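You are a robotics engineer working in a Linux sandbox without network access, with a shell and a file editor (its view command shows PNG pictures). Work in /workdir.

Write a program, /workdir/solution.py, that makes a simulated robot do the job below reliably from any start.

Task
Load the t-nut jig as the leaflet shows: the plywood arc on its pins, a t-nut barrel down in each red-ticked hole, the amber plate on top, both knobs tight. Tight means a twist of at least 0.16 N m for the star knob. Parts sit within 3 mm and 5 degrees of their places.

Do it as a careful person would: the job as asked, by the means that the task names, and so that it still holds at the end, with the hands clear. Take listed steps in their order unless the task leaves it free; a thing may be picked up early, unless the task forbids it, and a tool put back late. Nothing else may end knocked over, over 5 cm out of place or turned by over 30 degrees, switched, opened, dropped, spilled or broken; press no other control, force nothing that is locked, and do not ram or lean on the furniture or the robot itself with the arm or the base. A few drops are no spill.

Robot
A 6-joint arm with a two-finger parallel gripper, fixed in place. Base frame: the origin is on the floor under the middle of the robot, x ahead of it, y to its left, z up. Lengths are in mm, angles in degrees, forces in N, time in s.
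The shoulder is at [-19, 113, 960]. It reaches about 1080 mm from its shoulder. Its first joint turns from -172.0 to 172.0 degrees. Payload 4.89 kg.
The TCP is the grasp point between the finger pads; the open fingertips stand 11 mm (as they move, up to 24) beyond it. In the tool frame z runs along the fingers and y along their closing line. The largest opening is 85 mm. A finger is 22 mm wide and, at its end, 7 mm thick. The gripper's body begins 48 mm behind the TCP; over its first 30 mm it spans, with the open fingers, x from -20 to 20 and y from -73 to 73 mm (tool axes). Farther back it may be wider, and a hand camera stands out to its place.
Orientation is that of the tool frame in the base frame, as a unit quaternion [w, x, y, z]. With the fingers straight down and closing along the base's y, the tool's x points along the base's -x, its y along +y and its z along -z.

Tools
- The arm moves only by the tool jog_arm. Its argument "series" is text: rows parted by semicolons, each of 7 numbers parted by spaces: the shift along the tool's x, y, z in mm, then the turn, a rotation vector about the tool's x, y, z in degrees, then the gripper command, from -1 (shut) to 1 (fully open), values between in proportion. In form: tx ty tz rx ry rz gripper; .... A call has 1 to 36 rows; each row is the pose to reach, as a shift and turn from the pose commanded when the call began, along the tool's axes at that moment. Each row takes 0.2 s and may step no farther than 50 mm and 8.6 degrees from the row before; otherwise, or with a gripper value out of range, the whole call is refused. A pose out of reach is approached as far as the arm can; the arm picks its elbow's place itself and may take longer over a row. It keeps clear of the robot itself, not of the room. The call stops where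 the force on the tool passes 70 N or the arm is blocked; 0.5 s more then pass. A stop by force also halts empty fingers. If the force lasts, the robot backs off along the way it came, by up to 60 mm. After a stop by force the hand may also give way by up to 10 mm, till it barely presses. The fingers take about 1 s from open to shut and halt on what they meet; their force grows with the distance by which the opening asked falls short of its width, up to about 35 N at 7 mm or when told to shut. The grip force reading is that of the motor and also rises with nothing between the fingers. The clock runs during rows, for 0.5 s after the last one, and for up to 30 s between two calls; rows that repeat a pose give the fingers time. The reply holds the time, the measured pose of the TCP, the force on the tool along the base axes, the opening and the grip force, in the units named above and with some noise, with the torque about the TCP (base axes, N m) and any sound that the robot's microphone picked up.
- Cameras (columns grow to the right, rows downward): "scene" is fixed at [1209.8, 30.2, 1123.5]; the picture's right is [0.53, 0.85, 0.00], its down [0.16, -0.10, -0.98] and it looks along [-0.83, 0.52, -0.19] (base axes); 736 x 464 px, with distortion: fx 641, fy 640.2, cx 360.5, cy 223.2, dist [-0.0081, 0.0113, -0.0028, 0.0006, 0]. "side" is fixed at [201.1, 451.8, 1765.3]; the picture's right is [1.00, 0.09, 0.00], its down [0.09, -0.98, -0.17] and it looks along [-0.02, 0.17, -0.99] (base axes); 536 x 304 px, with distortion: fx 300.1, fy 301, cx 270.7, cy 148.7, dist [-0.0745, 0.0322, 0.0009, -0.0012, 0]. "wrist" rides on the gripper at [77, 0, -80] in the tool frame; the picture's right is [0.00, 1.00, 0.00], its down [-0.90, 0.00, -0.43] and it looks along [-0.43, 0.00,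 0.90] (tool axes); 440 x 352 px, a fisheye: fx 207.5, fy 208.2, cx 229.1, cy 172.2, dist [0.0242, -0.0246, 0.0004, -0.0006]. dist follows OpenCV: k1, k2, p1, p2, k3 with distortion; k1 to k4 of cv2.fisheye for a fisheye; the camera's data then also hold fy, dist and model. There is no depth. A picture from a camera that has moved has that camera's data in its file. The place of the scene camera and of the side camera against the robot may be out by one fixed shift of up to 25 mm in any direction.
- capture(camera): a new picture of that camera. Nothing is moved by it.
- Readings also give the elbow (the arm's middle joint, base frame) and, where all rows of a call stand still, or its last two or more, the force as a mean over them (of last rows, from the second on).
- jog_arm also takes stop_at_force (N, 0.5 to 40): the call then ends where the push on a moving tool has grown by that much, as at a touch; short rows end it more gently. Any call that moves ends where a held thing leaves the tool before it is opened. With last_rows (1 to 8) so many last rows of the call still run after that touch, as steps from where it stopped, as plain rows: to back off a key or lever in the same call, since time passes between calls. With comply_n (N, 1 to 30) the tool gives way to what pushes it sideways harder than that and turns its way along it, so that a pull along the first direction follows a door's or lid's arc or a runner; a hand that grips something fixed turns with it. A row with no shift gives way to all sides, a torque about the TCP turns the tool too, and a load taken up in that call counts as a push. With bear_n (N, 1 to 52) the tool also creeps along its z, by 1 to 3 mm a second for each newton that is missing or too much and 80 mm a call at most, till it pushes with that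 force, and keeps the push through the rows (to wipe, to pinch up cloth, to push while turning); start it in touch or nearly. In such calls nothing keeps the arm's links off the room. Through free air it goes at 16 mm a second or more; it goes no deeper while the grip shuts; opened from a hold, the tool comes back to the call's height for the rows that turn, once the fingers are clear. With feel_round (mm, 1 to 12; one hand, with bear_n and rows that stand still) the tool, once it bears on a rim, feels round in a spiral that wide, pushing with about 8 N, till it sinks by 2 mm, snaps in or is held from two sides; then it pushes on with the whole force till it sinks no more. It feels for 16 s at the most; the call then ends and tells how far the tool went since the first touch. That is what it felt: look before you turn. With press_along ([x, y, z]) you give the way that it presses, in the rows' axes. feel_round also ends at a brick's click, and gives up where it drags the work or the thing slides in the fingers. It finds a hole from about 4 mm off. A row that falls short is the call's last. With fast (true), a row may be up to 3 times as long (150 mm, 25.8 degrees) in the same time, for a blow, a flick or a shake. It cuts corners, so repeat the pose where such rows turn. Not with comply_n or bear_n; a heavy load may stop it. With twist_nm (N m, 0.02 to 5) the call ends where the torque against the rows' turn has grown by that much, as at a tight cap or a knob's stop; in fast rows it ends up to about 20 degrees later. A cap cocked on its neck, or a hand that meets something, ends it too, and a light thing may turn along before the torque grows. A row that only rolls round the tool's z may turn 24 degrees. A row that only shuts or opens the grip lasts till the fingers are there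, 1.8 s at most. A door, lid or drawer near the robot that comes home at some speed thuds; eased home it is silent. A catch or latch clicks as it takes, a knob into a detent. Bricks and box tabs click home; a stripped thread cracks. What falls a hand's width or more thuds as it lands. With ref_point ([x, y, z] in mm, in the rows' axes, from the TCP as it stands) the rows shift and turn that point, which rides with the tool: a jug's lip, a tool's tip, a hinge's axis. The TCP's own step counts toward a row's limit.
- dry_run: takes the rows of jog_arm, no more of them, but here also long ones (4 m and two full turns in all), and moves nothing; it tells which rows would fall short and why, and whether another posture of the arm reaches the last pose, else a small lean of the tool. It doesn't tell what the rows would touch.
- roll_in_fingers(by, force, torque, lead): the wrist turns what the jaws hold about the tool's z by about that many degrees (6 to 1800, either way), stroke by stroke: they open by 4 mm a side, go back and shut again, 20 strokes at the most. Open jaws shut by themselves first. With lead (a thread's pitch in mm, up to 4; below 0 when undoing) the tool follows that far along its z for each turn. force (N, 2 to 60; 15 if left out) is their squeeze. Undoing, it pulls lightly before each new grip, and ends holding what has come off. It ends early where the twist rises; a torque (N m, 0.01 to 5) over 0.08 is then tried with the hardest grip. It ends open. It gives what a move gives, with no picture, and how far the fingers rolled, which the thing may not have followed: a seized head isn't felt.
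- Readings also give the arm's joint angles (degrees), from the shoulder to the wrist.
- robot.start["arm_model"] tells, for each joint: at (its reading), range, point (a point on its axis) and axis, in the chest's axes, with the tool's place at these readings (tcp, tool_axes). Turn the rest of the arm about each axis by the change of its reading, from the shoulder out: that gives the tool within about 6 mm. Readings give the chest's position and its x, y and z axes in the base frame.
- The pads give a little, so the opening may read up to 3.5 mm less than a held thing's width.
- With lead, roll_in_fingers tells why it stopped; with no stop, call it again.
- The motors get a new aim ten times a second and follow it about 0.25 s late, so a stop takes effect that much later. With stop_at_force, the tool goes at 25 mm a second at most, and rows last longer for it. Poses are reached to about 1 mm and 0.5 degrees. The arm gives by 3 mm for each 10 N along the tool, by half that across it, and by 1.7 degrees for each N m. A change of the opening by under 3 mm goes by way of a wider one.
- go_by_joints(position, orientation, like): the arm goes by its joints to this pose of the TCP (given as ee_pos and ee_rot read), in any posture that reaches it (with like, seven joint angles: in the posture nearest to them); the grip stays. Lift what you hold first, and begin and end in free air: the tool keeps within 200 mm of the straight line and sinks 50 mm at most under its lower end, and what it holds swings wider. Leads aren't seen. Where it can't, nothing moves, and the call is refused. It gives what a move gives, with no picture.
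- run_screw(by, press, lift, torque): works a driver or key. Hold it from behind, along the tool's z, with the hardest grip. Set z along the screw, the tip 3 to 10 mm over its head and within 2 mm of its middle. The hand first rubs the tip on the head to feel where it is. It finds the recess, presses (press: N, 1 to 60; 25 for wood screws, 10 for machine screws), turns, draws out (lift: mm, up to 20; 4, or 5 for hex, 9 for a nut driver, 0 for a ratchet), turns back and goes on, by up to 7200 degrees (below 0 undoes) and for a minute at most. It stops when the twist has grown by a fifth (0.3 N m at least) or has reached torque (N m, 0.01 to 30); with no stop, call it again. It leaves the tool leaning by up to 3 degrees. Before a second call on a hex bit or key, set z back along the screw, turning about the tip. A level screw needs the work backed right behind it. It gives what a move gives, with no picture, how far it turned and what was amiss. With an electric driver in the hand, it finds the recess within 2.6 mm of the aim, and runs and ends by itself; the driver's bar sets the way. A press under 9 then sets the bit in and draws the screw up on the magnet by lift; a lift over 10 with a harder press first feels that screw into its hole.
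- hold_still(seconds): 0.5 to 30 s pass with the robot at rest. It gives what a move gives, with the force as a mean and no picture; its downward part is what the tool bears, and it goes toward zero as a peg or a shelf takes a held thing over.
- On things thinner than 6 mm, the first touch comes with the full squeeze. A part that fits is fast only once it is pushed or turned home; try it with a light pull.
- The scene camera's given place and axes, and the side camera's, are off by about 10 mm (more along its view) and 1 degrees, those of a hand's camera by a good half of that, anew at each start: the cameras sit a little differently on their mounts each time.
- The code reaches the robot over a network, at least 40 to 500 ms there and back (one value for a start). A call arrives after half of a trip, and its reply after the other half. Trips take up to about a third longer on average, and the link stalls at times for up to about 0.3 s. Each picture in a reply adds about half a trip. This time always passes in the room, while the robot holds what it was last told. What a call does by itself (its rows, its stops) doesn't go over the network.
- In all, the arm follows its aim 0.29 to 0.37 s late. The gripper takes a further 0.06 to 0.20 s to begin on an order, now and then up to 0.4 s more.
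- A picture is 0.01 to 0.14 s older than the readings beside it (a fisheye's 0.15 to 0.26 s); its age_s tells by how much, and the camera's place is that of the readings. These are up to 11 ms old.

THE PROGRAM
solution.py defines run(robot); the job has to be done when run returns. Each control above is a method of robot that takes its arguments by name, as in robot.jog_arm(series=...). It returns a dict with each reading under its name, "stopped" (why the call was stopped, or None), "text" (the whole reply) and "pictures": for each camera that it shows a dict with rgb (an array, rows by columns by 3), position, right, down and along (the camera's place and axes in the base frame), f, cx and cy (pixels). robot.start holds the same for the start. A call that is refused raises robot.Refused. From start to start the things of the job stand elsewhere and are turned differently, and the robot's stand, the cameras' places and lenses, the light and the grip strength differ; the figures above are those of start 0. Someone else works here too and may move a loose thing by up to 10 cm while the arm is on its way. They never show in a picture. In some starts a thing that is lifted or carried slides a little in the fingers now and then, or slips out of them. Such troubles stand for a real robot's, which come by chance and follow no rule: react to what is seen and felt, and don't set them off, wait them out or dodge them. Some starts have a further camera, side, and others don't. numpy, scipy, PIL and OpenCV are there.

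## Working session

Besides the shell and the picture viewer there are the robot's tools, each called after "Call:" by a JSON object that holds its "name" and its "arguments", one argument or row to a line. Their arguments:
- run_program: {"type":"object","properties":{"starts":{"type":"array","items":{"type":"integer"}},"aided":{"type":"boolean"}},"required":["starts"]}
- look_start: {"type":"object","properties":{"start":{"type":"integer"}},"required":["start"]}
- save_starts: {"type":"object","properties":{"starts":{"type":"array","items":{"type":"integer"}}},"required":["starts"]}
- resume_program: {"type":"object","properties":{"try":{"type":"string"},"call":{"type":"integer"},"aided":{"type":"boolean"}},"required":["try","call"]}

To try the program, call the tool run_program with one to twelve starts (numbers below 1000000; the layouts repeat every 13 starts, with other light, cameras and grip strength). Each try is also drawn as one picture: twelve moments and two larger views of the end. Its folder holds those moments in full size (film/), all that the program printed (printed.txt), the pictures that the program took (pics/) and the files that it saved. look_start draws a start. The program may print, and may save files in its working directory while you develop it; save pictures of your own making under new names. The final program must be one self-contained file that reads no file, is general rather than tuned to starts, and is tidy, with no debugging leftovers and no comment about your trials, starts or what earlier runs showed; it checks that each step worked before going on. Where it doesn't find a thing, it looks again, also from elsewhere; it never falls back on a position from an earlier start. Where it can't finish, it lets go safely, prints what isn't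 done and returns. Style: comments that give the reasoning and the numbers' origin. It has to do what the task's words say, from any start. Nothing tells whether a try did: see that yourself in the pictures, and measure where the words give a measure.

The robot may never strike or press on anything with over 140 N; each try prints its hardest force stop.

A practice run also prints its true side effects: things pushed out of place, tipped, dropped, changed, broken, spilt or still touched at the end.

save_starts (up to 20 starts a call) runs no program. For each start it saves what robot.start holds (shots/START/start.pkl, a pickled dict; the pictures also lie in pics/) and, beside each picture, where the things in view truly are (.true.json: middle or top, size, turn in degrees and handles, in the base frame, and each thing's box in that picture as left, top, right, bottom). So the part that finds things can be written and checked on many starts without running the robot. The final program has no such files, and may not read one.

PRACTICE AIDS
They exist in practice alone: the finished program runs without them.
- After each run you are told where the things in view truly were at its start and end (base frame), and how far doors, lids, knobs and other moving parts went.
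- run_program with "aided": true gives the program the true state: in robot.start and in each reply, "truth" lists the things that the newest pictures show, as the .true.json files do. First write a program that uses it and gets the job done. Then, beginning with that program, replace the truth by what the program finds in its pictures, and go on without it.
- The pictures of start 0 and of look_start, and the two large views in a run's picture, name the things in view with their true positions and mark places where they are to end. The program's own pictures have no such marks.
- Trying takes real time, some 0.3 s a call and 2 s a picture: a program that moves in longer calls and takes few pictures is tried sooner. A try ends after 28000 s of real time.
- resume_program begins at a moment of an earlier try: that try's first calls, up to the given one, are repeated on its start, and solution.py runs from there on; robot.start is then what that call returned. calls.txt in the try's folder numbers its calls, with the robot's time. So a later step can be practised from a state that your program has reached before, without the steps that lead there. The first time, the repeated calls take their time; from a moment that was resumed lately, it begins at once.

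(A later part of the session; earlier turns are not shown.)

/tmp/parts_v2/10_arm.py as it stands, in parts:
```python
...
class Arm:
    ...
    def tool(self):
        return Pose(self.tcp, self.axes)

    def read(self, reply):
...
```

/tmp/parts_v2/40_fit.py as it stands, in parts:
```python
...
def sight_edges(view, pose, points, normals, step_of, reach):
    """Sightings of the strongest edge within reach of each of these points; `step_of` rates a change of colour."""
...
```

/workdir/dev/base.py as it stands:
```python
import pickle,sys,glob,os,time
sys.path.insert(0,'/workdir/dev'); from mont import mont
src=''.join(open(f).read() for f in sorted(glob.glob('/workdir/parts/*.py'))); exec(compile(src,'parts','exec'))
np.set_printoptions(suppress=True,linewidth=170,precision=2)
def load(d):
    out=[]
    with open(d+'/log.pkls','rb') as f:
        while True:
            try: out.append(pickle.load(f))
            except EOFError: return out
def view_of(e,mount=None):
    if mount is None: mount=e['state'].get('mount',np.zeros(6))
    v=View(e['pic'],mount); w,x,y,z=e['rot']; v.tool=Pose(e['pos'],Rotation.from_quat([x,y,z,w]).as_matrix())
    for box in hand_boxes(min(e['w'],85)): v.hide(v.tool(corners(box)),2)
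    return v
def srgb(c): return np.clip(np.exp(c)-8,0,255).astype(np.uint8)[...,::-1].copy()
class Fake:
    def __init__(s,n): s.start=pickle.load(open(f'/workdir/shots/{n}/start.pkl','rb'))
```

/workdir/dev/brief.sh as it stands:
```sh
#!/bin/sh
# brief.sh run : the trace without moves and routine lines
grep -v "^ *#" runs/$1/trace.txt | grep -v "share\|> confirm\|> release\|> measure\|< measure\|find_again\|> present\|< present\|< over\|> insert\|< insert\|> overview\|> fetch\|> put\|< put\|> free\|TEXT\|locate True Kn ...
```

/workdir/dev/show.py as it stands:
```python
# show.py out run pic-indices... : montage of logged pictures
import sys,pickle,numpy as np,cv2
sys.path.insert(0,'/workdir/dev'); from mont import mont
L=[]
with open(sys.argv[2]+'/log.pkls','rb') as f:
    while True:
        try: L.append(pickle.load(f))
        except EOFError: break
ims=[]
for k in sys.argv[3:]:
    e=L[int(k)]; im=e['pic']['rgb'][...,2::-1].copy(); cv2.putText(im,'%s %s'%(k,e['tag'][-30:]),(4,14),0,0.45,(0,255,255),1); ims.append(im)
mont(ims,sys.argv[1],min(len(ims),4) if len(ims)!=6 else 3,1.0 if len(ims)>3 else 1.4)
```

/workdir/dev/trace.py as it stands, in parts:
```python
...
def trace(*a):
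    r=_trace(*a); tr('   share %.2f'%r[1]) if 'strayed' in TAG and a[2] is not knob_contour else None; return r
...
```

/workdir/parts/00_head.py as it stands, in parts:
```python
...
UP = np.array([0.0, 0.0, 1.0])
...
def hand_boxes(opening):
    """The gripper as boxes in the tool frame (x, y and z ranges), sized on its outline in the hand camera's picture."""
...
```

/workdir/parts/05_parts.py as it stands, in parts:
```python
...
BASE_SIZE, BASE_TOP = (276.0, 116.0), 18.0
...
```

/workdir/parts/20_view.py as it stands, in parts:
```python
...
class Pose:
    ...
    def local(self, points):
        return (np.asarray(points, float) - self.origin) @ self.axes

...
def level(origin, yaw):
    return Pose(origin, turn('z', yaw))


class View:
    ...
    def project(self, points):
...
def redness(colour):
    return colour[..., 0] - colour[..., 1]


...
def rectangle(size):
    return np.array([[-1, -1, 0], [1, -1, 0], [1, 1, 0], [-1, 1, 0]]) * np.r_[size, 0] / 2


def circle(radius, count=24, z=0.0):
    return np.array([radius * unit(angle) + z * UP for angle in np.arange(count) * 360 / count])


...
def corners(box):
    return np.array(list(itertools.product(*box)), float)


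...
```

```bash
cd /workdir && for r in 016_start27 016_start14 016_start18; do echo "=== $r"; dev/brief.sh $r 150 | awk '/DROP Nut/{n++} n>='$( [ $r = 016_start18 ] && echo 1 || echo 2)'' | grep -v "strayed\|locate True Plate\|CAND knobs\|Knob\|take_stock" | head -34; done
```

```text
=== 016_start27
DROP Nut 6 8
<! present dev drop
<! insert dev drop
CAND nuts (757,515)0.35 (517,335)0.33 (642,524)0.33 (799,358)0.30 (653,456)0.22 (1030,541)0.15 (636,413)0.15 (651,399)0.15 (1109,161)0.15 (757,494)0.1
< locate True Nut@[760.34 517.65 747.3 ]/180 s26.89 yaw -179.7 TRUE [760.0, 517.0, 748.0] yaw -46.0 tilt 180 2s
< locate True Nut@[760.13 517.9 747.3 ]/180 s26.83 yaw -179.6 TRUE [760.0, 517.0, 748.0] yaw -46.0 tilt 180 3s
< locate True Nut@[516.67 335.89 747.3 ]/179 s28.67 yaw -171.2 TRUE [517.0, 335.0, 748.0] yaw 84.0 tilt 180 2s
< locate True Nut@[516.84 335.89 747.3 ]/179 s28.05 yaw -164.4 TRUE [517.0, 335.0, 748.0] yaw 84.0 tilt 180 4s
< locate True Nut@[644.64 518.28 758.14]/69 s20.25 yaw 91.1 TRUE [686.0, 482.0, 774.0] yaw -175.0 tilt 0 3s
< locate True Nut@[639.11 514.03 759.42]/62 s16.17 yaw -97.0 TRUE [686.0, 482.0, 774.0] yaw -175.0 tilt 0 6s
> grasp Nut@[516.84 335.89 747.3 ]/179 s28.05 P([532.58 340.11 769.14]) 20.00
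> set_down 
< release Nut@[553.36 356.33 750.74]/92 s28.05 3s
< locate True Nut@[552.23 350.01 746.72]/63 s24.73 yaw -166.6 TRUE [551.0, 356.0, 747.0] yaw 131.0 tilt 62 2s
< locate True Nut@[550.84 356.37 746.72]/63 s26.65 yaw -163.5 TRUE [551.0, 356.0, 747.0] yaw 131.0 tilt 62 3s
> grasp Nut@[550.84 356.37 746.72]/63 s26.65 P([563.13 360.01 768.1 ]) 34.00
> set_down 
< release Nut@[574.63 377.09 747.56]/2 s26.65 3s
< locate True Nut@[573.53 377.7 747.21]/0 s52.72 yaw -0.1 TRUE [574.0, 377.0, 748.0] yaw -178.0 tilt 0 1s
> grasp Nut@[573.53 377.7 747.21]/0 s52.72 P([573.5 377.7 773.56]) 34.00
< fetch None 121s
< release Nut@[741.9 459.25 773.61]/0 s52.72 5s
< load Nut@[741.3 459.39 773.6 ]/0 s52.72 636s
> load Nut P([740.24 393.9 765.95])
> grasp Nut@[760.13 517.9 747.3 ]/180 s26.83 P([759.06 516.79 775.39]) 20.00
> set_down 
< release Nut@[841.21 274.31 753.11]/120 s26.83 2s
< locate False Nut@[850.5 276.14 746.72]/63 s13.13 yaw 48.1 TRUE [855.0, 276.0, 748.0] yaw 102.0 tilt 180 1s
< locate True Nut@[855.19 276.7 747.3 ]/180 s25.22 yaw -168.7 TRUE [855.0, 276.0, 748.0] yaw 102.0 tilt 180 2s
> grasp Nut@[855.19 276.7 747.3 ]/180 s25.22 P([855.22 262.28 770.56]) 20.00
> set_down 
< release Nut@[840.93 274.69 751.24]/96 s25.22 3s
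< locate True Nut@[835.15 279.54 746.72]/63 s27.15 yaw -150.5 TRUE [836.0, 278.0, 747.0] yaw -41.0 tilt 63 1s
< locate True Nut@[835.64 278.32 746.72]/63 s24.59 yaw -151.2 TRUE [836.0, 278.0, 747.0] yaw -41.0 tilt 63 3s
=== 016_start14
DROP Nut 5 6
<! present dev drop
<! insert dev drop
CAND nuts (513,506)0.36 (466,419)0.32 (681,586)0.32 (517,334)0.31 (644,524)0.32 (800,358)0.31 (647,493)0.18 (1071,499)0.18 (688,566)0.18 (500,489)0.17
< locate True Nut@[512.4 504.29 747.22]/0 s53.70 yaw -0.6 TRUE [512.0, 505.0, 748.0] yaw 95.0 tilt 0 1s
< locate True Nut@[470.27 420.01 747.38]/179 s28.86 yaw -175.4 TRUE [471.0, 422.0, 747.0] yaw -76.0 tilt 63 1s
< locate True Nut@[470.65 420.66 746.8 ]/63 s24.57 yaw 41.7 TRUE [471.0, 422.0, 747.0] yaw -76.0 tilt 63 2s
< locate True Nut@[679.44 584.1 747.1 ]/0 s51.50 yaw -0.0 TRUE [680.0, 585.0, 748.0] yaw -34.0 tilt 0 2s
< locate True Nut@[516.83 334.56 747.38]/180 s29.70 yaw -171.5 TRUE [517.0, 335.0, 748.0] yaw 84.0 tilt 180 1s
< locate True Nut@[517.09 334.39 747.38]/179 s28.97 yaw -177.2 TRUE [517.0, 335.0, 748.0] yaw 84.0 tilt 180 2s
< locate True Nut@[642.42 516.46 757.74]/67 s23.22 yaw 81.8 TRUE [651.0, 495.0, 780.0] yaw -145.0 tilt 63 3s
< locate True Nut@[639.1 508.68 772.64]/66 s15.11 yaw 0.4 TRUE [651.0, 495.0, 780.0] yaw -145.0 tilt 63 4s
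> grasp Nut@[639.1 508.68 772.64]/66 s15.11 P([628.77 508.61 796.83]) 34.00
<! grasp the fingers did not close on the t-nut
CAND nuts (513,506)0.33 (517,334)0.33 (681,584)0.33 (465,418)0.32 (642,522)0.32 (799,359)0.29 (648,494)0.20 (1038,532)0.18 (1109,159)0.17 (673,604)0.1
< locate True Nut@[512.12 504.16 747.1 ]/0 s52.21 yaw 0.4 TRUE [512.0, 505.0, 748.0] yaw 95.0 tilt 0 1s
< locate True Nut@[517.06 333.6 747.38]/180 s23.26 yaw -174.0 TRUE [517.0, 335.0, 748.0] yaw 84.0 tilt 180 2s
< locate True Nut@[516.85 333.86 747.38]/180 s25.38 yaw -171.8 TRUE [517.0, 335.0, 748.0] yaw 84.0 tilt 180 3s
< locate True Nut@[679.32 583.96 747.27]/0 s57.39 yaw -0.7 TRUE [680.0, 585.0, 748.0] yaw -34.0 tilt 0 1s
< locate True Nut@[470.68 421.23 746.8 ]/63 s38.05 yaw 43.6 TRUE [471.0, 422.0, 747.0] yaw -76.0 tilt 63 4s
< locate True Nut@[470.66 420.81 746.8 ]/63 s27.59 yaw 42.9 TRUE [471.0, 422.0, 747.0] yaw -76.0 tilt 63 3s
< locate True Nut@[642.5 516.68 758.33]/68 s22.93 yaw 80.9 TRUE [653.0, 496.0, 780.0] yaw -142.0 tilt 63 4s
< locate True Nut@[639.29 508.9 772.8 ]/66 s18.29 yaw 1.0 TRUE [653.0, 496.0, 780.0] yaw -142.0 tilt 63 11s
> grasp Nut@[639.29 508.9 772.8 ]/66 s18.29 P([628.96 508.72 796.98]) 34.00
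<! grasp the fingers met something beside the t-nut
CAND nuts (512,507)0.36 (466,419)0.32 (681,584)0.31 (517,334)0.31 (644,524)0.32 (800,358)0.30 (649,493)0.19 (1176,394)0.19 (512,485)0.18 (1108,161)0.1
< locate True Nut@[512.52 504.37 747.3 ]/0 s52.08 yaw -1.0 TRUE [512.0, 505.0, 748.0] yaw 95.0 tilt 0 1s
< locate True Nut@[470.34 420.96 746.8 ]/63 s33.39 yaw 44.1 TRUE [471.0, 422.0, 747.0] yaw -76.0 tilt 63 1s
< locate True Nut@[470.46 420.82 746.8 ]/63 s24.80 yaw 43.7 TRUE [471.0, 422.0, 747.0] yaw -76.0 tilt 63 5s
< locate True Nut@[679.45 584.14 747.1 ]/0 s55.60 yaw -0.6 TRUE [680.0, 585.0, 748.0] yaw -34.0 tilt 0 1s
< locate True Nut@[516.33 334.09 747.38]/180 s25.20 yaw 178.9 TRUE [517.0, 335.0, 748.0] yaw 84.0 tilt 180 1s
< locate True Nut@[516.86 334.41 747.38]/180 s26.80 yaw -175.6 TRUE [517.0, 335.0, 748.0] yaw 84.0 tilt 180 2s
< locate True Nut@[642.61 516.61 758.52]/68 s21.82 yaw 80.2 TRUE [653.0, 496.0, 780.0] yaw -142.0 tilt 63 3s
< locate True Nut@[643.12 516.28 755.9 ]/62 s14.03 yaw 80.6 TRUE [653.0, 496.0, 780.0] yaw -142.0 tilt 63 5s
=== 016_start18
DROP Nut 7 9
<! present dev drop
<! insert dev drop
CAND nuts (722,-690)0.33 (422,-731)0.50 (515,-776)0.35 (284,-770)0.27 (314,-690)0.19 (287,-690)0.17 (335,-690)0.15 (650,-711)0.15 (251,-781)0.15 (614,
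< locate True Nut@[ 720.44 -688.25 747.57]/0 s53.62 yaw -0.5 TRUE [721.0, -688.0, 748.0] yaw 95.0 tilt 0 4s
< locate True Nut@[ 420.35 -732.01 765.21]/63 s26.53 yaw -150.2 TRUE [420.0, -732.0, 765.0] yaw 141.0 tilt 63 2s
< locate True Nut@[ 420.32 -731.87 765.6 ]/61 s33.29 yaw -147.8 TRUE [420.0, -732.0, 765.0] yaw 141.0 tilt 63 5s
> grasp Nut@[ 720.44 -688.25 747.57]/0 s53.62 P([ 718.02 -685.87 773.63]) 34.00
< grasp None 22s
> set_down 
< release Nut@[ 651.98 -599.87 747.78]/0 s53.62 3s
< locate True Nut@[ 651.99 -600.14 747.63]/0 s50.96 yaw 0.3 TRUE [652.0, -600.0, 748.0] yaw 110.0 tilt 0 1s
> grasp Nut@[ 651.99 -600.14 747.63]/0 s50.96 P([ 651.95 -600.14 773.99]) 34.00
< fetch None 80s
< release Nut@[ 354.47 -751.67 774.23]/0 s50.96 4s
< load Nut@[ 354.11 -751.69 773.93]/0 s50.96 330s
> load Nut P([ 344.4 -775.08 766.28])
> shove Nut@[ 420.32 -731.87 765.6 ]/61 s33.29
<! shove the fingers find no room at the t-nut
CAND nuts (422,-731)0.54 (515,-776)0.35 (287,-768)0.28 (299,-690)0.18 (632,-710)0.17 (653,-711)0.17 (320,-690)0.17 (278,-690)0.17 (-33,-850)0.16 (611,
< locate True Nut@[ 420.81 -732. 764.99]/65 s28.88 yaw -150.8 TRUE [420.0, -732.0, 765.0] yaw 141.0 tilt 63 3s
< locate True Nut@[ 420.48 -731.77 765.77]/61 s32.29 yaw -148.3 TRUE [420.0, -732.0, 765.0] yaw 141.0 tilt 63 7s
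> shove Nut@[ 420.48 -731.77 765.77]/61 s32.29
<! shove the fingers find no room at the t-nut
CAND nuts (422,-731)0.52 (515,-776)0.36 (287,-768)0.28 (307,-692)0.18 (286,-692)0.16 (251,-783)0.15 (646,-712)0.15 (44,-907)0.14 (328,-692)0.14 (619,-
< locate True Nut@[ 420.66 -732.23 765.17]/63 s27.85 yaw -149.6 TRUE [420.0, -732.0, 765.0] yaw 141.0 tilt 63 3s
< locate True Nut@[ 420.49 -731.86 765.8 ]/61 s33.02 yaw -146.6 TRUE [420.0, -732.0, 765.0] yaw 141.0 tilt 63 8s
> shove Nut@[ 420.49 -731.86 765.8 ]/61 s33.02
<! shove the fingers find no room at the t-nut
CAND nuts (422,-731)0.54 (515,-776)0.36 (287,-768)0.28 (289,-690)0.16 (317,-690)0.15 (649,-711)0.15 (-27,-845)0.14 (338,-690)0.14 (628,-710)0.14 (268,
< locate True Nut@[ 420.95 -732.2 764.32]/66 s26.28 yaw -149.1 TRUE [420.0, -732.0, 765.0] yaw 141.0 tilt 63 3s
< locate True Nut@[ 420.49 -731.76 765.96]/61 s32.33 yaw -148.0 TRUE [420.0, -732.0, 765.0] yaw 141.0 tilt 63 5s
> shove Nut@[ 420.49 -731.76 765.96]/61 s32.33
<! shove the fingers find no room at the t-nut
```

```bash
cd /workdir && echo "=== 15"; dev/brief.sh 016_start15 170 | awk '/DROP Knob/{f=1} f' | grep -v "CAND nuts" | head -16; grep -A14 "grasp Knob@\[36" runs/016_start15/trace.txt | grep "#.*jog" | head -4 | cut -c1-150;  echo "=== 17"; dev/brief.sh 016_start17 170 | awk '/DROP Plate/{f=1} f' | grep -v "CAND\|take_stock" | grep -v "Knob.*/0 s[5-9]" | head -40; echo "=== 16"; dev/brief.sh 016_start16 170 | awk '/DROP Plate/{f=1} f' | grep -v "CAND\|Knob\|take_stock" | head -40
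```

```text
=== 15
DROP Knob 5 9
<! present dev drop
<! insert dev drop
> take_stock 
CAND knobs (363,760)1.00 (570,845)1.00 (168,795)0.69 (207,779)0.64 (293,748)0.63 (167,825)0.62 (263,748)0.61 (323,748)0.60 (167,855)0.58 (492,809)0.55 (233,749)0.55
< locate True Knob@[363.95 766.71 783.28]/175 s65.96 yaw -174.6 TRUE [364.0, 767.0, 771.0] yaw 144.0 tilt 0 9s
< locate True Knob@[363.56 766.5 783.31]/179 s66.45 yaw -175.4 TRUE [364.0, 767.0, 771.0] yaw 144.0 tilt 0 27s
< take_stock True 159s
> grasp Knob@[363.56 766.5 783.31]/179 s66.45 P([379.38 762.31 810.49]) 28.00
< strayed [P([363.36 766.27 796.31]) 0.50] of P([363.79 766.52 796.31]) rel P([ 0.45 -0.21 0.01]) TRUE [364.0, 767.0, 771.0] yaw 144.0 tilt 0 0s
< strayed [P([363.29 766.52 796.31]) 0.50] of P([363.79 766.52 796.31]) rel P([0.5 0.04 0.01]) TRUE [364.0, 767.0, 771.0] yaw 144.0 tilt 0 0s
<! grasp the fingers did not close on the star knob
> take_stock 
CAND knobs (363,758)1.00 (570,845)1.00 (285,748)0.65 (315,748)0.64 (255,748)0.64 (207,781)0.62 (168,796)0.62 (492,809)0.58 (374,863)0.55
< locate True Knob@[364.11 766.87 783.71]/175 s58.64 yaw -174.9 TRUE [364.0, 767.0, 771.0] yaw 144.0 tilt 0 10s
< locate True Knob@[363.67 766.59 783.1 ]/179 s64.48 yaw -175.8 TRUE [364.0, 767.0, 771.0] yaw 144.0 tilt 0 25s
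     #1045 jog_ t2190 [381.  761.6 842.5] yaw 164.86 lean 64.79 side 0.06 w 27.7 F [-1.1 -0.1  0.4] rows 14   
     #1048 jog_ t2195 [379.1 761.9 810.7] yaw 165.01 lean 64.79 side 0.02 w 27.7 F [-0.2  0.3  0.5] rows 11 {'comply_n': 20, 'stop_at_force': 6}  
     #1051 jog_ t2199 [379.1 761.9 810.9] yaw 165.01 lean 64.79 side 0.02 w 0.0 F [-0.7 -0.4  0.4] rows 2   
   #1053 jog_ t2202 [379.1 761.9 810.9] yaw 165.01 lean 64.79 side 0.02 w 8.2 F [-0.3  0.7 -0.2] rows 2   
=== 17
DROP Plate 2 8
<! present dev drop
<! insert dev drop
< locate True Plate@[ 261.54 -798.74 752. ]/1 s0.54 yaw -44.9 TRUE [420.0, -583.0, 755.0] yaw -146.0 tilt 11 3s
< locate True Plate@[ 261.41 -798.74 752.23]/0 s0.48 yaw -44.9 TRUE [420.0, -583.0, 755.0] yaw -146.0 tilt 11 3s
> grasp Plate@[ 261.41 -798.74 752.23]/0 s0.48 P([ 204.97 -742.17 768.92]) 71.00
< strayed [P([ 261.39 -798.73 747.35]) 0.13] of P([ 261.34 -798.77 747.23]) rel P([-0. 0.06 0.11]) TRUE [420.0, -583.0, 755.0] yaw -146.0 tilt 11 0s
< strayed [None inf] of P([ 261.34 -798.77 747.23]) rel TRUE [420.0, -583.0, 755.0] yaw -146.0 tilt 11 0s
<! confirm the amber plate is not where it was measured
<! grasp the amber plate is not where it was measured
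< locate True Plate@[ 261.38 -798.68 752.22]/0 s0.55 yaw -44.9 TRUE [420.0, -583.0, 755.0] yaw -146.0 tilt 11 3s
< locate True Plate@[ 261.38 -798.61 751.91]/1 s0.41 yaw -44.9 TRUE [420.0, -583.0, 755.0] yaw -146.0 tilt 11 3s
> grasp Plate@[ 261.38 -798.61 751.91]/1 s0.41 P([ 240.42 -777.3 768.38]) 71.00
< strayed [None inf] of P([ 261.29 -798.65 746.91]) rel TRUE [420.0, -583.0, 755.0] yaw -146.0 tilt 11 0s
<! confirm the amber plate is not where it was measured
<! grasp the amber plate is not where it was measured
< locate True Plate@[ 419.45 -582.84 754.86]/11 s0.83 yaw 33.7 TRUE [420.0, -583.0, 755.0] yaw -146.0 tilt 11 3s
< locate True Plate@[ 419.47 -582.92 755.09]/10 s0.79 yaw 33.7 TRUE [420.0, -583.0, 755.0] yaw -146.0 tilt 11 4s
> grasp Plate@[ 419.47 -582.92 755.09]/10 s0.79 P([ 392.33 -597.38 769.89]) 71.00
< strayed [P([ 419.9 -583.84 750.16]) 0.40] of P([ 420.14 -583.58 750.18]) rel P([-0.34 -0.08 -0.02]) TRUE [420.0, -583.0, 755.0] yaw -146.0 tilt 11 0s
< strayed [P([ 420.25 -583.75 750.21]) 0.28] of P([ 420.14 -583.58 750.18]) rel P([ 0. -0.2 -0.01]) TRUE [420.0, -583.0, 755.0] yaw -146.0 tilt 11 0s
< fetch None 23s
< strayed [P([ 619.38 -545.93 820.07]) 0.86] of P([ 619.21 -545.56 819.99]) rel P([-0.13 -0.39 0.08]) TRUE [619.0, -546.0, 825.0] yaw -135.0 tilt 0 0s
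< release Plate@[ 617.49 -547.19 786.38]/0 s0.79 11s
< strayed [P([ 617.8 -546.74 782.24]) 1.53] of P([ 617.31 -546.53 781.33]) rel P([-0.2 0.5 0.91]) TRUE [617.0, -547.0, 786.0] yaw -135.0 tilt 0 1s
< load Plate@[ 617.31 -546.53 786.33]/0 s0.79 615s
> load Knob P([ 699.28 -464.45 791.33])
< strayed [P([ 386.3 -779.56 739.85]) 0.07] of P([ 386.31 -779.49 739.83]) rel P([-0.03 -0.06 0.02]) TRUE [386.0, -779.0, 753.0] yaw -13.0 tilt 0 1s
< strayed [P([ 386.21 -779.37 739.85]) 0.16] of P([ 386.31 -779.49 739.83]) rel P([-0.06 0.15 0.02]) TRUE [386.0, -779.0, 753.0] yaw -13.0 tilt 0 1s
< fetch None 22s
DROP Knob 11 12
<! present dev drop
<! insert dev drop
< locate True Knob@[ 675.21 -489.3 816.16]/176 s78.58 yaw -174.4 TRUE [675.0, -489.0, 804.0] yaw 6.0 tilt 0 15s
< locate True Knob@[ 674.88 -489.42 816.19]/178 s73.77 yaw -173.9 TRUE [675.0, -489.0, 804.0] yaw 6.0 tilt 0 31s
> grasp Knob@[ 674.88 -489.42 816.19]/178 s73.77 P([ 686.62 -477.9 843.36]) 28.00
< strayed [P([ 674.9 -489.62 829.18]) 0.50] of P([ 675.33 -489.37 829.18]) rel P([ 0.46 -0.2 0.02]) TRUE [675.0, -489.0, 804.0] yaw 6.0 tilt 0 0s
< strayed [P([ 674.33 -489.37 829.18]) 1.00] of P([ 675.33 -489.37 829.18]) rel P([0.99 0.11 0.03]) TRUE [675.0, -489.0, 804.0] yaw 6.0 tilt 0 0s
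<! grasp the fingers did not close on the star knob
< locate True Knob@[ 674.88 -489.28 816.71]/176 s74.41 yaw -173.5 TRUE [675.0, -489.0, 804.0] yaw 6.0 tilt 0 8s
=== 16
DROP Plate 20 21
<! present dev drop
<! insert dev drop
< locate True Plate@[ 749.49 -379.82 751.81]/0 s0.46 yaw 0.1 TRUE [709.0, 43.0, 745.0] yaw 85.0 tilt 0 2s
< locate True Plate@[ 749.55 -379.74 751.59]/0 s0.50 yaw 0.0 TRUE [709.0, 43.0, 745.0] yaw 85.0 tilt 0 8s
> grasp Plate@[ 749.55 -379.74 751.59]/0 s0.50 P([ 669.68 -379.71 768.49]) 71.00
< strayed [None inf] of P([ 749.51 -379.77 746.59]) rel TRUE [709.0, 43.0, 745.0] yaw 85.0 tilt 0 0s
<! confirm the amber plate is not where it was measured
<! grasp the amber plate is not where it was measured
< locate True Plate@[ 749.28 -379.84 751.93]/0 s0.49 yaw 0.0 TRUE [709.0, 43.0, 745.0] yaw 85.0 tilt 0 3s
< locate True Plate@[ 749.72 -379.74 751.57]/0 s0.47 yaw -0.0 TRUE [709.0, 43.0, 745.0] yaw 85.0 tilt 0 4s
> grasp Plate@[ 749.72 -379.74 751.57]/0 s0.47 P([ 669.83 -379.6 768.37]) 71.00
< strayed [None inf] of P([ 749.69 -379.78 746.57]) rel TRUE [709.0, 43.0, 745.0] yaw 85.0 tilt 0 0s
<! confirm the amber plate is not where it was measured
<! grasp the amber plate is not where it was measured
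< locate True Plate@[ 749.44 -379.8 751.98]/0 s0.44 yaw 0.0 TRUE [709.0, 43.0, 745.0] yaw 85.0 tilt 0 4s
< locate True Plate@[ 749.7 -379.75 751.78]/0 s0.49 yaw 0.0 TRUE [709.0, 43.0, 745.0] yaw 85.0 tilt 0 3s
> grasp Plate@[ 749.7 -379.75 751.78]/0 s0.49 P([ 669.83 -379.67 768.65]) 71.00
< strayed [None inf] of P([ 749.66 -379.78 746.78]) rel TRUE [709.0, 43.0, 745.0] yaw 85.0 tilt 0 0s
<! confirm the amber plate is not where it was measured
<! grasp the amber plate is not where it was measured
< locate True Plate@[709.3 42.71 745.11]/0 s0.75 yaw 85.2 TRUE [709.0, 43.0, 745.0] yaw 85.0 tilt 0 3s
> grasp Plate@[709.3 42.71 745.11]/0 s0.75 P([704.32 -17.14 761.15]) 71.00
< strayed [P([709.87 43.3 740.13]) 0.98] of P([709.31 42.73 740.11]) rel P([ 0.62 -0.51 0.02]) TRUE [709.0, 43.0, 745.0] yaw 85.0 tilt 0 0s
<! grasp the fingers met something beside the amber plate
< locate True Plate@[709.26 42.95 745.06]/0 s0.76 yaw 85.2 TRUE [709.0, 43.0, 745.0] yaw 85.0 tilt 0 3s
> grasp Plate@[709.26 42.95 745.06]/0 s0.76 P([703.42 -26.85 761.13]) 71.00
< strayed [P([709.92 43.38 740.08]) 1.04] of P([709.26 42.96 740.06]) rel P([ 0.47 -0.62 0.01]) TRUE [709.0, 43.0, 745.0] yaw 85.0 tilt 0 0s
<! grasp the fingers met something beside the amber plate
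< locate True Plate@[ 747.93 -378.77 758.41]/12 s0.43 yaw 0.1 TRUE [709.0, 43.0, 745.0] yaw 85.0 tilt 0 2s
< locate False Plate@[ 749.23 -379.68 751.67]/0 s0.38 yaw 0.0 TRUE [709.0, 43.0, 745.0] yaw 85.0 tilt 0 2s
< locate False Plate@[ 749.65 -379.87 751.46]/0 s0.37 yaw -0.0 TRUE [709.0, 43.0, 745.0] yaw 85.0 tilt 0 2s
<! load the amber plate could not be loaded
```

```bash
cd /workdir && for f in runs/01[2-6]*/trace.txt; do awk -v f=$f '/> (grasp|fetch|load)/{last=$0} /> grasp/{g=$2" "$3} /jog_.*left the tool/{print f, g, $0}' $f | sed 's/  */ /g; s/runs.//; s/.trace.txt//' | cut -c1-190; done; echo; grep -B3 -A3 "fell short" runs/016_start27/trace.txt | head -12 | cut -c1-200; echo; grep -B6 "met something beside the amber" runs/016_start16/trace.txt | grep "#.*jog" | cut -c1-200
```

```text
013_start0 grasp Arc@[ #158 jog_ t279 [146.9 774.6 836.6] yaw 180.23 lean 0.12 side -0.46 w 0.0 F [-0.1 -0.3 -0.3] rows 6 stopped in row 6: the held thing left the tool; the commanded pose i
013_start1 grasp Arc@[480.21 #161 jog_ t315 [527.5 422.4 837.1] yaw -65.25 lean -0.25 side 0.03 w 0.0 F [-0.4 0.2 0.2] rows 6 stopped in row 1: the held thing left the tool; the commanded po
013_start1 grasp Nut@[517.07 #467 jog_ t891 [508.3 332.3 799.4] yaw 210.77 lean -27.16 side -1.62 w 0.0 F [-0.6 0.5 1. ] rows 14 stopped in row 3: the held thing left the tool; the commanded
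014_start35 grasp Plate@[505.5 #315 jog_ t588 [271.4 723.5 841.3] yaw 179.66 lean -0.34 side -0.23 w 7.6 F [ 0.6 -0.9 -0.8] rows 7 stopped in row 7: the held thing left the tool; the command
015_start37 grasp Arc@[372.44 #252 jog_ t677 [615.6 417.4 830. ] yaw -54.67 lean -0.15 side 0.46 w 0.0 F [ 0.7 -1.8 -0.2] rows 8 stopped in row 8: the held thing left the tool; the commanded
016_start16 grasp Nut@[799.87 #752 jog_ t1612 [670.8 38.6 799.5] yaw 179.75 lean -20.73 side -0.07 w 0.0 F [0.4 0. 0. ] rows 9 {'comply_n': 20, 'stop_at_force': 6} stopped in row 1: the held
016_start17 grasp Nut@[ #667 jog_ t1412 [ 636.6 -517.5 835.3] yaw 136.93 lean 0.19 side 0.17 w 0.2 F [ 0.2 -1.3 -0.8] rows 8 stopped in row 8: the held thing left the tool; the commanded pos
016_start19 grasp Plate@[377.85 #633 jog_ t1089 [319.9 767.5 844.7] yaw 180.00 lean -0.34 side 0.80 w 20.4 F [ 0.8 -0.9 0.3] rows 4 stopped in row 4: the held thing left the tool; the comman
016_start27 grasp Arc@[682.5 #310 jog_ t526 [554.9 423.3 782.8] yaw 164.71 lean -0.24 side -0.08 w 20.9 F [-0.9 -0.3 -0.1] rows 9 {'comply_n': 20, 'stop_at_force': 6} stopped in row 5: the h

     < over [P([687.4  471.4  778.51] rv[ 38.93 175.74  -0.  ]) 72.00]  0s
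     #304 jog_ t517 [657.8 489.7 831.8] yaw 158.19 lean 6.09 side -14.76 w 63.3 F [-1.1 -3.4 -2.2] rows 1   
     #305 jog_ t518 [685.  478.2 851.1] yaw 153.87 lean 0.35 side 0.51 w 61.8 F [-6.6  4.1  4.4] rows 3   
    <! present the arm fell short of its aim
   <! insert the arm fell short of its aim
  <! put the arm fell short of its aim
  > free 
   #308 jog_ t522 [687.2 475.4 879. ] yaw 154.57 lean 0.34 side 0.98 w 61.6 F [-0.1  0.2 -0.7] rows 6 {'comply_n': 20}  
   > set_down 

     #1362 jog_ t2878 [704.5 -18.3 792.1] yaw 265.06 lean -0.33 side -0.15 w 71.1 F [-0.6  0.1  0. ] rows 1   
     #1365 jog_ t2883 [703.9 -17.5 767.4] yaw 265.05 lean -0.27 side -0.56 w 71.1 F [-0.1  0.4  0.4] rows 11 {'comply_n': 20, 'stop_at_force': 6} stopped in row 11: the force on the tool changed by as
     #1419 jog_ t2983 [704.1 -26.8 790.1] yaw 265.38 lean -0.24 side 0.09 w 71.1 F [-0.5 -0.7  0.4] rows 1   
     #1422 jog_ t2988 [703.8 -27.5 767.9] yaw 265.38 lean -0.32 side 0.01 w 71.1 F [-0.8  0.4  1. ] rows 10 {'comply_n': 20, 'stop_at_force': 6} stopped in row 10: the force on the tool changed by as 
```

```bash
cd /workdir && for r in 016_start27 016_start16 016_start17 016_start19; do echo "== $r"; grep -B4 -A1 "jog_.*left the tool" runs/$r/trace.txt | grep -v "share" | sed 's/^ *//' | cut -c1-260;  done
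```

```text
== 016_start27
> free 
#308 jog_ t522 [687.2 475.4 879. ] yaw 154.57 lean 0.34 side 0.98 w 61.6 F [-0.1  0.2 -0.7] rows 6 {'comply_n': 20}  
> set_down 
#309 jog_ t524 [555.1 423.2 790.4] yaw 164.83 lean -0.48 side -0.17 w 61.6 F [0.1 0.4 0. ] rows 5   
#310 jog_ t526 [554.9 423.3 782.8] yaw 164.71 lean -0.24 side -0.08 w 20.9 F [-0.9 -0.3 -0.1] rows 9 {'comply_n': 20, 'stop_at_force': 6} stopped in row 5: the held thing left the tool; the commanded pose is now the measured one 
TEXT t: 525.8 | ee_pos: [554.9, 423.3, 782.8] | ee_rot: [0.002, 0.133, 0.991, -0.001] | contact_force: [-0.9, -0.3, -0.1] | ft_torque: [0.01, -0.04, -0.01] | gripper_width: 20.9 | finger_force: 1.1 | joint angles: [28.7, 37.2, 0.0, 97.1, 134.4, 90.2, 44.0] | e
== 016_start16
< grasp None  21s
#750 jog_ t1606 [788.7  36.1 832.5] yaw 44.83 lean 65.21 side -0.07 w 8.8 F [-0.4 -0.7 -0.6] rows 6 {'comply_n': 20}  
> set_down 
#751 jog_ t1611 [670.6  38.6 799.4] yaw 179.87 lean -20.62 side -0.09 w 0.5 F [-0.1  0.1  0.3] rows 20   
#752 jog_ t1612 [670.8  38.6 799.5] yaw 179.75 lean -20.73 side -0.07 w 0.0 F [0.4 0.  0. ] rows 9 {'comply_n': 20, 'stop_at_force': 6} stopped in row 1: the held thing left the tool; the commanded pose is now the measured one 
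TEXT t: 1612.4 | ee_pos: [670.8, 38.6, 799.5] | ee_rot: [0.18, 0.002, 0.984, -0.001] | contact_force: [0.4, 0.0, 0.0] | ft_torque: [-0.01, 0.02, 0.02] | gripper_width: 0.0 | finger_force: 27.8 | joint angles: [-10.5, 30.2, 0.0, 118.8, 169.4, 86.5, -9.6] | elbo
== 016_start17
< fetch None  59s
> insert P([ 635.72 -564.91  766.03] rv[  -0.     -0.   -134.96])
> present P([ 635.72 -564.91  766.03] rv[  -0.     -0.   -134.96]) 4.00
< over [P([ 635.98 -565.17  800.41] rv[ 70.28 165.71  -0.01]) 32.00]  0s
#667 jog_ t1412 [ 636.6 -517.5  835.3] yaw 136.93 lean 0.19 side 0.17 w 0.2 F [ 0.2 -1.3 -0.8] rows 8  stopped in row 8: the held thing left the tool; the commanded pose is now the measured one 
TEXT t: 1411.8 | ee_pos: [636.6, -517.5, 835.3] | ee_rot: [-0.001, 0.367, 0.93, 0.002] | contact_force: [0.2, -1.3, -0.8] | ft_torque: [0.06, -0.07, -0.01] | gripper_width: 0.2 | finger_force: 19.5 | joint angles: [-51.9, 47.0, 0.0, 69.0, 115.8, 89.9, -8.9] | 
== 016_start19
#632 jog_ t1087 [347.8 658.2 801. ] yaw 179.58 lean 0.42 side 18.75 w 57.9 F [ 0.8 -0.4 -1.8] rows 7 {'comply_n': 20}  
> insert P([349.64 772.51 781.62] rv[ 0.    0.   -0.04])
> present P([349.64 772.51 781.62] rv[ 0.    0.   -0.04]) 5.00
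< over [P([319.43 772.53 806.43] rv[  0.06 180.    -0.  ]) 68.00]  0s
#633 jog_ t1089 [319.9 767.5 844.7] yaw 180.00 lean -0.34 side 0.80 w 20.4 F [ 0.8 -0.9  0.3] rows 4  stopped in row 4: the held thing left the tool; the commanded pose is now the measured one 
TEXT t: 1089.0 | ee_pos: [319.9, 767.5, 844.7] | ee_rot: [0.003, 0.0, 1.0, 0.007] | contact_force: [0.8, -0.9, 0.3] | ft_torque: [0.02, -0.02, 0.01] | gripper_width: 20.4 | finger_force: 0.7 | joint angles: [61.8, 50.9, 0.0, 60.4, 112.1, 90.0, 61.8] | elbow: [
```

```bash
cd /workdir && grep -B14 -A3 "met something beside the amber" runs/016_start16/trace.txt | grep "pic\|TEXT" | cut -c1-100; sed -n '/grasp Arc@\[682.5/,/fell short/p' runs/016_start27/trace.txt | grep -v share | sed 's/^ *//' | cut -c1-200; grep -n "1365\|1366" runs/016_start16/calls.txt | cut -c1-300
```

```text
      #1364 pic 386
      #1421 pic 403
> grasp Arc@[682.5  445.8  776.96]/15 s1.00 P([654.99 484.24 788.68] rv[ -33.61 -166.97   19.3 ]) 75.00
#294 jog_ t501 [467.9 420.1 818.3] yaw -80.02 lean -0.01 side 0.16 w 85.0 F [-1.4  0.2 -0.5] rows 1   
#295 jog_ t505 [657.5 491.  832.9] yaw 157.82 lean 5.99 side -14.42 w 74.7 F [ 0.1 -0.4 -0.3] rows 17   
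#296 jog_ t506 [658.  491.6 817.7] yaw 157.94 lean 6.01 side -14.41 w 74.7 F [-0.9  1.   0.1] rows 1   
> confirm Arc@[682.5  445.8  776.96]/15 s1.00
#298 pic 90
< strayed [P([679.56 442.55 770.44] rv[-14.55   6.36 -42.6 ]) 0.28] of P([679.56 442.73 770.36] rv[-14.53   6.38 -42.49]) rel P([ 0.13 -0.15  0.04] rv[-0.   -0.01 -0.1 ]) TRUE [683.0, 446.0, 777.0] ya
#299 jog_ t510 [655.1 484.6 788.5] yaw 157.94 lean 6.01 side -14.41 w 74.7 F [ 0.1  0.2 -0.7] rows 11 {'comply_n': 20, 'stop_at_force': 6}  
> confirm Arc@[682.5  445.8  776.96]/15 s1.00
#301 pic 91
< strayed [P([679.6  442.56 770.44] rv[-14.54   6.37 -42.64]) 0.30] of P([679.56 442.73 770.36] rv[-14.53   6.38 -42.49]) rel P([ 0.15 -0.12  0.05] rv[ 0.    0.01 -0.15]) TRUE [683.0, 446.0, 777.0] ya
#302 jog_ t514 [654.9 483.9 788.9] yaw 158.07 lean 6.14 side -14.43 w 62.8 F [0.4 0.3 0.1] rows 2   
#303 jog_ t516 [657.2 486.2 814.5] yaw 158.43 lean 5.88 side -15.41 w 63.3 F [ -2.9 -13.1  -3.4] rows 7 {'comply_n': 20}  
> insert P([714.41 432.53 757.65] rv[  0.     0.   -44.98])
> present P([714.41 432.53 757.65] rv[  0.     0.   -44.98]) 1.20
< over [P([687.4  471.4  778.51] rv[ 38.93 175.74  -0.  ]) 72.00]  0s
#304 jog_ t517 [657.8 489.7 831.8] yaw 158.19 lean 6.09 side -14.76 w 63.3 F [-1.1 -3.4 -2.2] rows 1   
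#305 jog_ t518 [685.  478.2 851.1] yaw 153.87 lean 0.35 side 0.51 w 61.8 F [-6.6  4.1  4.4] rows 3   
<! present the arm fell short of its aim
647:647 1365.2 s jog_arm
648:648 1366.6 s hold_still
1365:1365 2883.2 s jog_arm
1366:1366 2884.6 s hold_still
```

```bash
cd /workdir && python3 dev/show.py v/a.png runs/016_start16 386 403 && python3 dev/show.py v/b.png runs/016_start27 90 91 92
```

```text
(no output)
```

View /workdir/v/a.png

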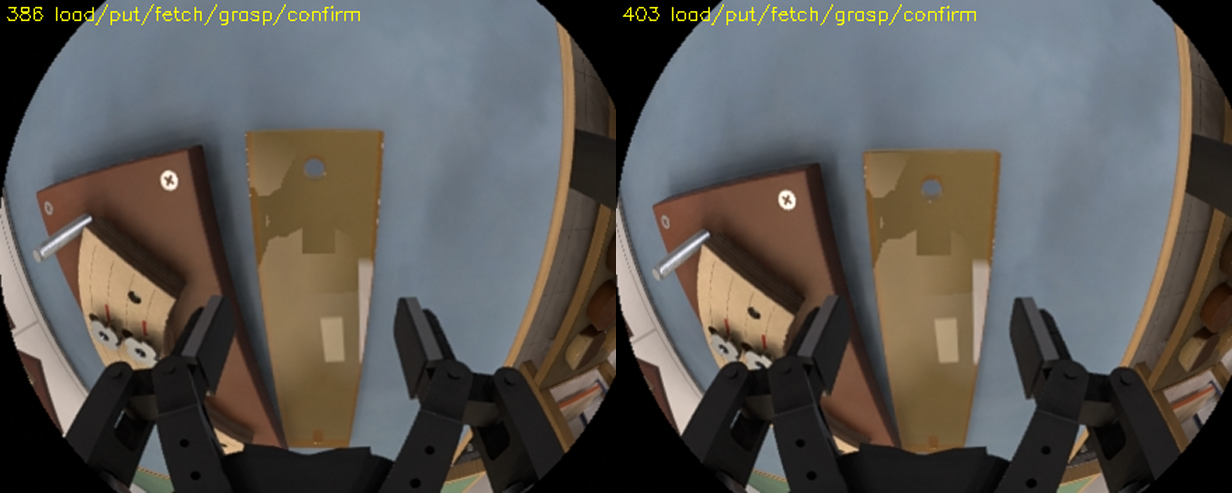

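View /workdir/v/b.png

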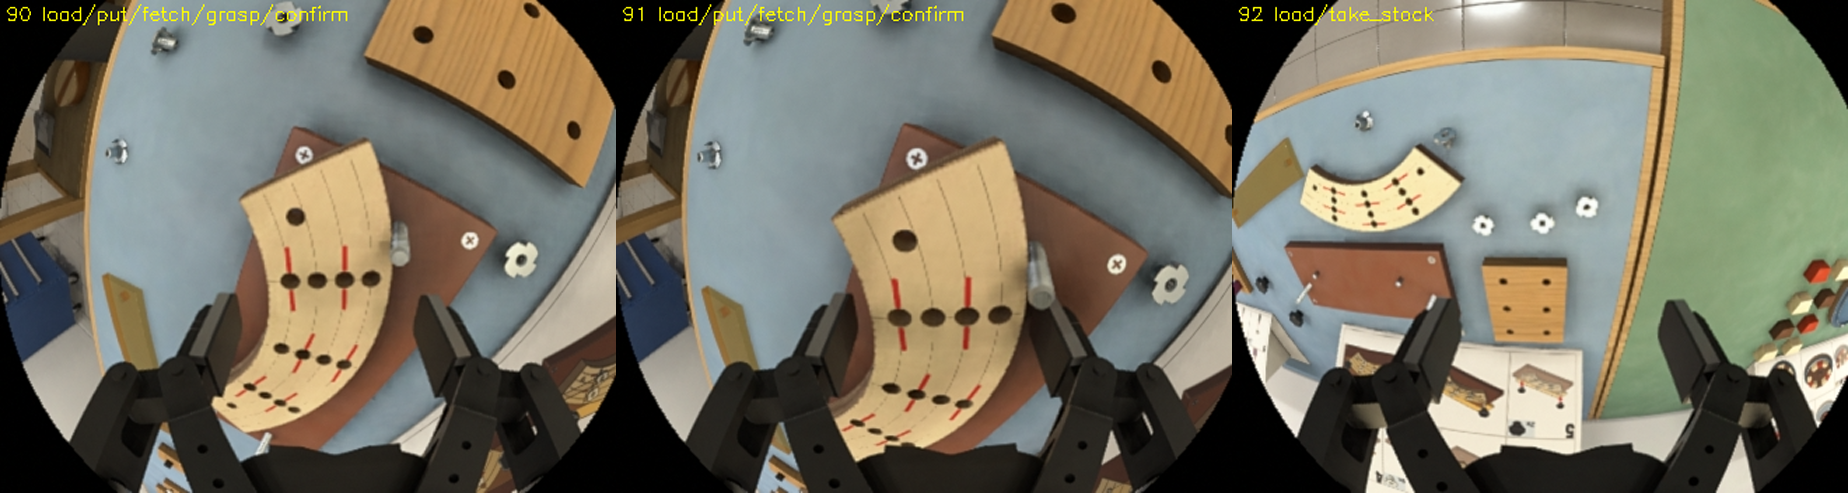

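```bash
cd /workdir && cat > /tmp/o.py <<'E'
exec(open('/workdir/dev/base.py').read())
import itertools
def nth(d,k):
    with open(d+'/log.pkls','rb') as f:
        for i in range(k+1): e=pickle.load(f)
    return e
ims=[]
for run,k in (('016_start16',386),('016_start27',90)):
    e=nth('runs/'+run,k); v=view_of(e); jig=level(*e['state']['jig']); print(jig.origin,jig.yaw)
    im=cv2.resize(e['pic']['rgb'][...,2::-1].copy(),None,fx=2,fy=2,interpolation=cv2.INTER_CUBIC)
    for z,c in ((0,(255,0,0)),(18,(0,255,0))):
        o=rectangle(BASE_SIZE)+z*UP
        P=np.vstack([np.linspace(a,b,40) for a,b in zip(o,np.roll(o,1,0))])
        for p in v.project(jig(P)): cv2.circle(im,tuple(int(x) for x in p*2+.5),1,c,-1)
    for box in hand_boxes(min(e['w'],85))[:3]:
        C=corners(box)
        for a,b in itertools.combinations(C,2):
            if (a!=b).sum()==1:
                for p in v.project(v.tool(np.linspace(a,b,12))): cv2.circle(im,tuple(int(x) for x in p*2+.5),1,(0,255,255),-1)
    ims.append(im)
cv2.imwrite('v/a.png',np.hstack(ims))
E
python3 /tmp/o.py
```

```text
[810.94  50.11 739.63] -90.04205018923395
[714.41 432.53 739.65] -44.97842071196065
```

View /workdir/v/a.png

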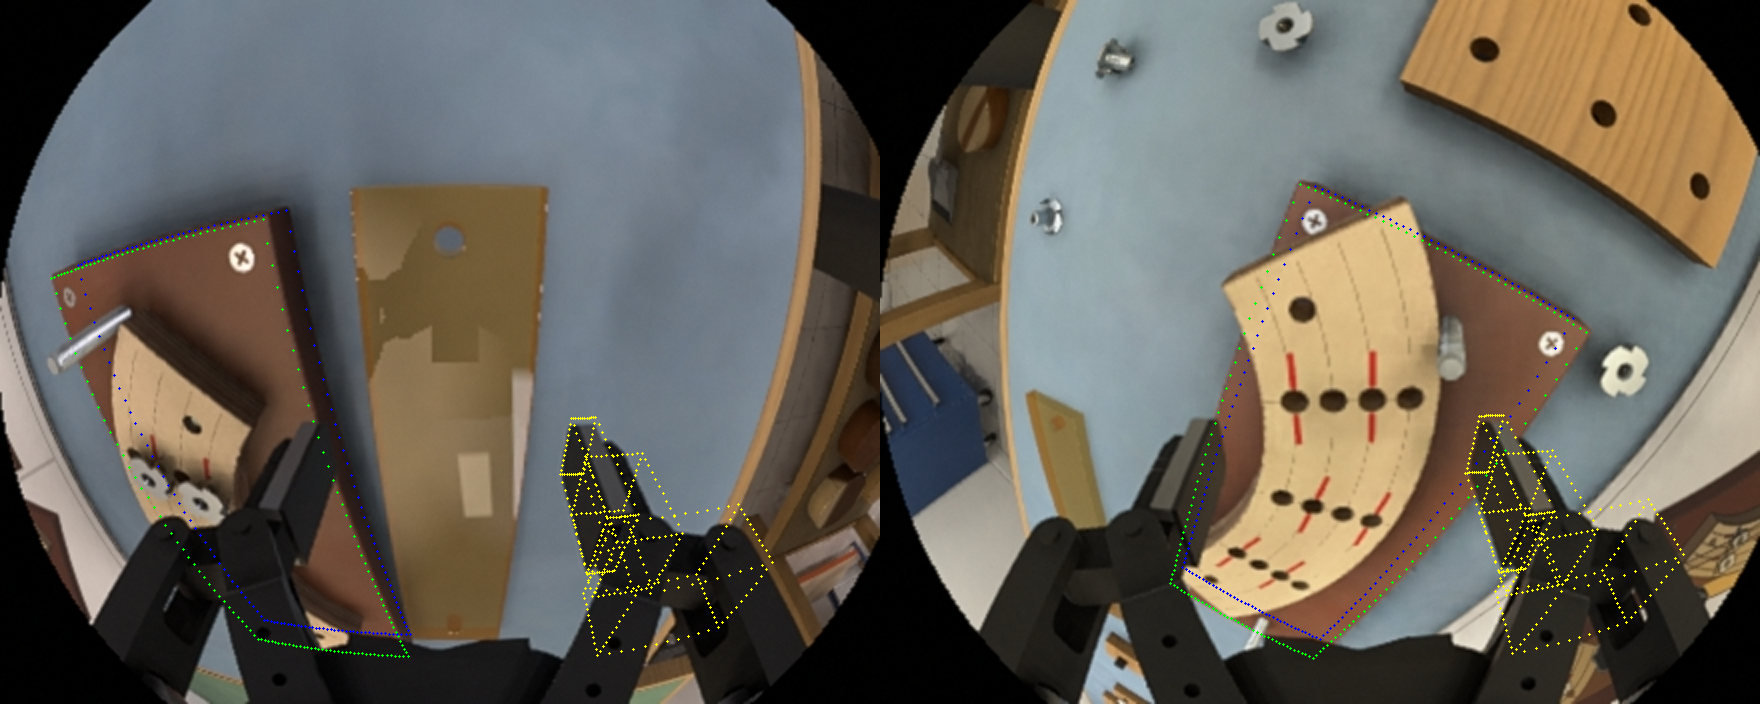

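```bash
cd /workdir && cat > /tmp/s.py <<'E'
import glob,re,numpy as np,collections
D=collections.defaultdict(list)
for f in sorted(glob.glob('runs/01[56]*/trace.txt')):
    L=[l for l in open(f) if '< locate' in l or '< measure' in l]
    for a,b in zip(L,L[1:]):
        if '< locate' in a and '< measure' in b:
            m=re.search(r'locate (\w+) (\w+)@\[(.*?)\]/(\d+) s([\d.]+).*TRUE \[(.*?)\].*tilt (\d+)',a)
            if not m: continue
            p=np.array(m[3].split(),float); t=np.array(m[6].split(','),float); ok=np.linalg.norm(p-t)<4
            cls=(m[2],'true' if ok else 'false',('tilt%d'%(round(int(m[7])/60)*60) if m[2] in('Nut','Knob') else 'flat' if int(m[7])<2 else 'tilted') if ok else '', 'high' if ok and t[2]>757 else '')
            D[cls].append(float(m[5]))
for k in sorted(D): v=np.sort(D[k]); print(k,len(v),'min',v[:4],'med',np.median(v),'max',v[-4:])
E
python3 /tmp/s.py; cat > /tmp/b.py <<'E'
exec(open('/workdir/dev/base.py').read())
for run in ('015_start28','015_start33','015_start34'):
    with open('runs/%s/log.pkls'%run,'rb') as f: L=[pickle.load(f) for _ in range(20)]
    st=L[-1]['state']; jig=level(*st['jig']); out={}
    for e in L[2:9]:
        v=view_of(e,st['mount'])
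        for name,pts,n in (('+y',[(x,58,18) for x in range(-100,101,10)],(0,1,0)),('-y',[(x,-58,18) for x in range(-100,101,10)],(0,-1,0)),('+x',[(138,y,18) for y in range(-40,41,5)],(1,0,0)),('-x',[(-138,y,18) for y in range(-40,41,5)],(-1,0,0))):
            pts=np.array(pts,float); n=np.array(n,float)
            if (jig.local(v.camera.origin)-pts[0])@n>0: continue
            (p,q,a,_),vis=sight_edges(v,jig,pts,np.tile(n,(len(pts),1)),lambda s:-redness(s),5.0)
            if len(p): out.setdefault(name,[]).append(np.median(jig.local(q)@n))
    print(run,{k:np.round(np.median(v),1) for k,v in out.items()})
E
python3 /tmp/b.py
```

```text
('Arc', 'true', 'flat', '') 21 min [0.94 0.96 1.   1.  ] med 1.0 max [1. 1. 1. 1.]
('Arc', 'true', 'tilted', '') 1 min [1.] med 1.0 max [1.]
('Arc', 'true', 'tilted', 'high') 6 min [1. 1. 1. 1.] med 1.0 max [1. 1. 1. 1.]
('Knob', 'false', '', '') 15 min [ 1.14 15.57 17.72 18.31] med 64.48 max [65.73 66.45 72.75 73.77]
('Knob', 'true', 'tilt0', '') 199 min [65.69 65.78 66.08 66.15] med 73.73 max [79.68 81.05 81.71 81.86]
('Knob', 'true', 'tilt0', 'high') 1 min [73.72] med 73.72 max [73.72]
('Knob', 'true', 'tilt120', '') 11 min [48.41 56.03 57.02 57.38] med 58.01 max [58.21 58.41 58.73 59.99]
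('Nut', 'false', '', '') 33 min [ 0.8  13.81 14.03 15.  ] med 16.7 max [18.79 19.06 21.35 24.27]
('Nut', 'true', 'tilt0', '') 231 min [42.75 43.71 43.84 44.09] med 52.09 max [57.25 57.39 57.68 57.78]
('Nut', 'true', 'tilt0', 'high') 1 min [54.77] med 54.77 max [54.77]
('Nut', 'true', 'tilt180', '') 55 min [21.5  22.09 22.32 22.37] med 26.03 max [28.08 28.97 29.09 30.15]
('Nut', 'true', 'tilt180', 'high') 2 min [27.53 30.95] med 29.240000000000002 max [27.53 30.95]
('Nut', 'true', 'tilt60', '') 55 min [17.82 19.53 19.88 20.1 ] med 25.67 max [30.16 31.11 31.64 34.73]
('Nut', 'true', 'tilt60', 'high') 9 min [27.01 28.31 32.03 32.29] med 32.33 max [33.02 33.29 34.28 34.54]
('Plate', 'false', '', '') 7 min [0.37 0.38 0.41 0.47] med 0.47 max [0.47 0.48 0.49 0.5 ]
('Plate', 'true', 'flat', '') 85 min [0.71 0.73 0.75 0.76] med 0.88 max [0.95 0.95 0.95 0.98]
('Plate', 'true', 'tilted', '') 2 min [0.77 0.79] med 0.78 max [0.77 0.79]
('Plate', 'true', 'tilted', 'high') 1 min [0.66] med 0.66 max [0.66]
015_start28 {'+y': np.float64(59.4), '+x': np.float64(138.8), '-x': np.float64(139.4), '-y': np.float64(59.6)}
015_start33 {'+y': np.float64(59.5), '+x': np.float64(138.8), '-x': np.float64(139.4), '-y': np.float64(59.8)}
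015_start34 {'+y': np.float64(59.6), '+x': np.float64(138.9), '-x': np.float64(139.4), '-y': np.float64(59.8)}
```

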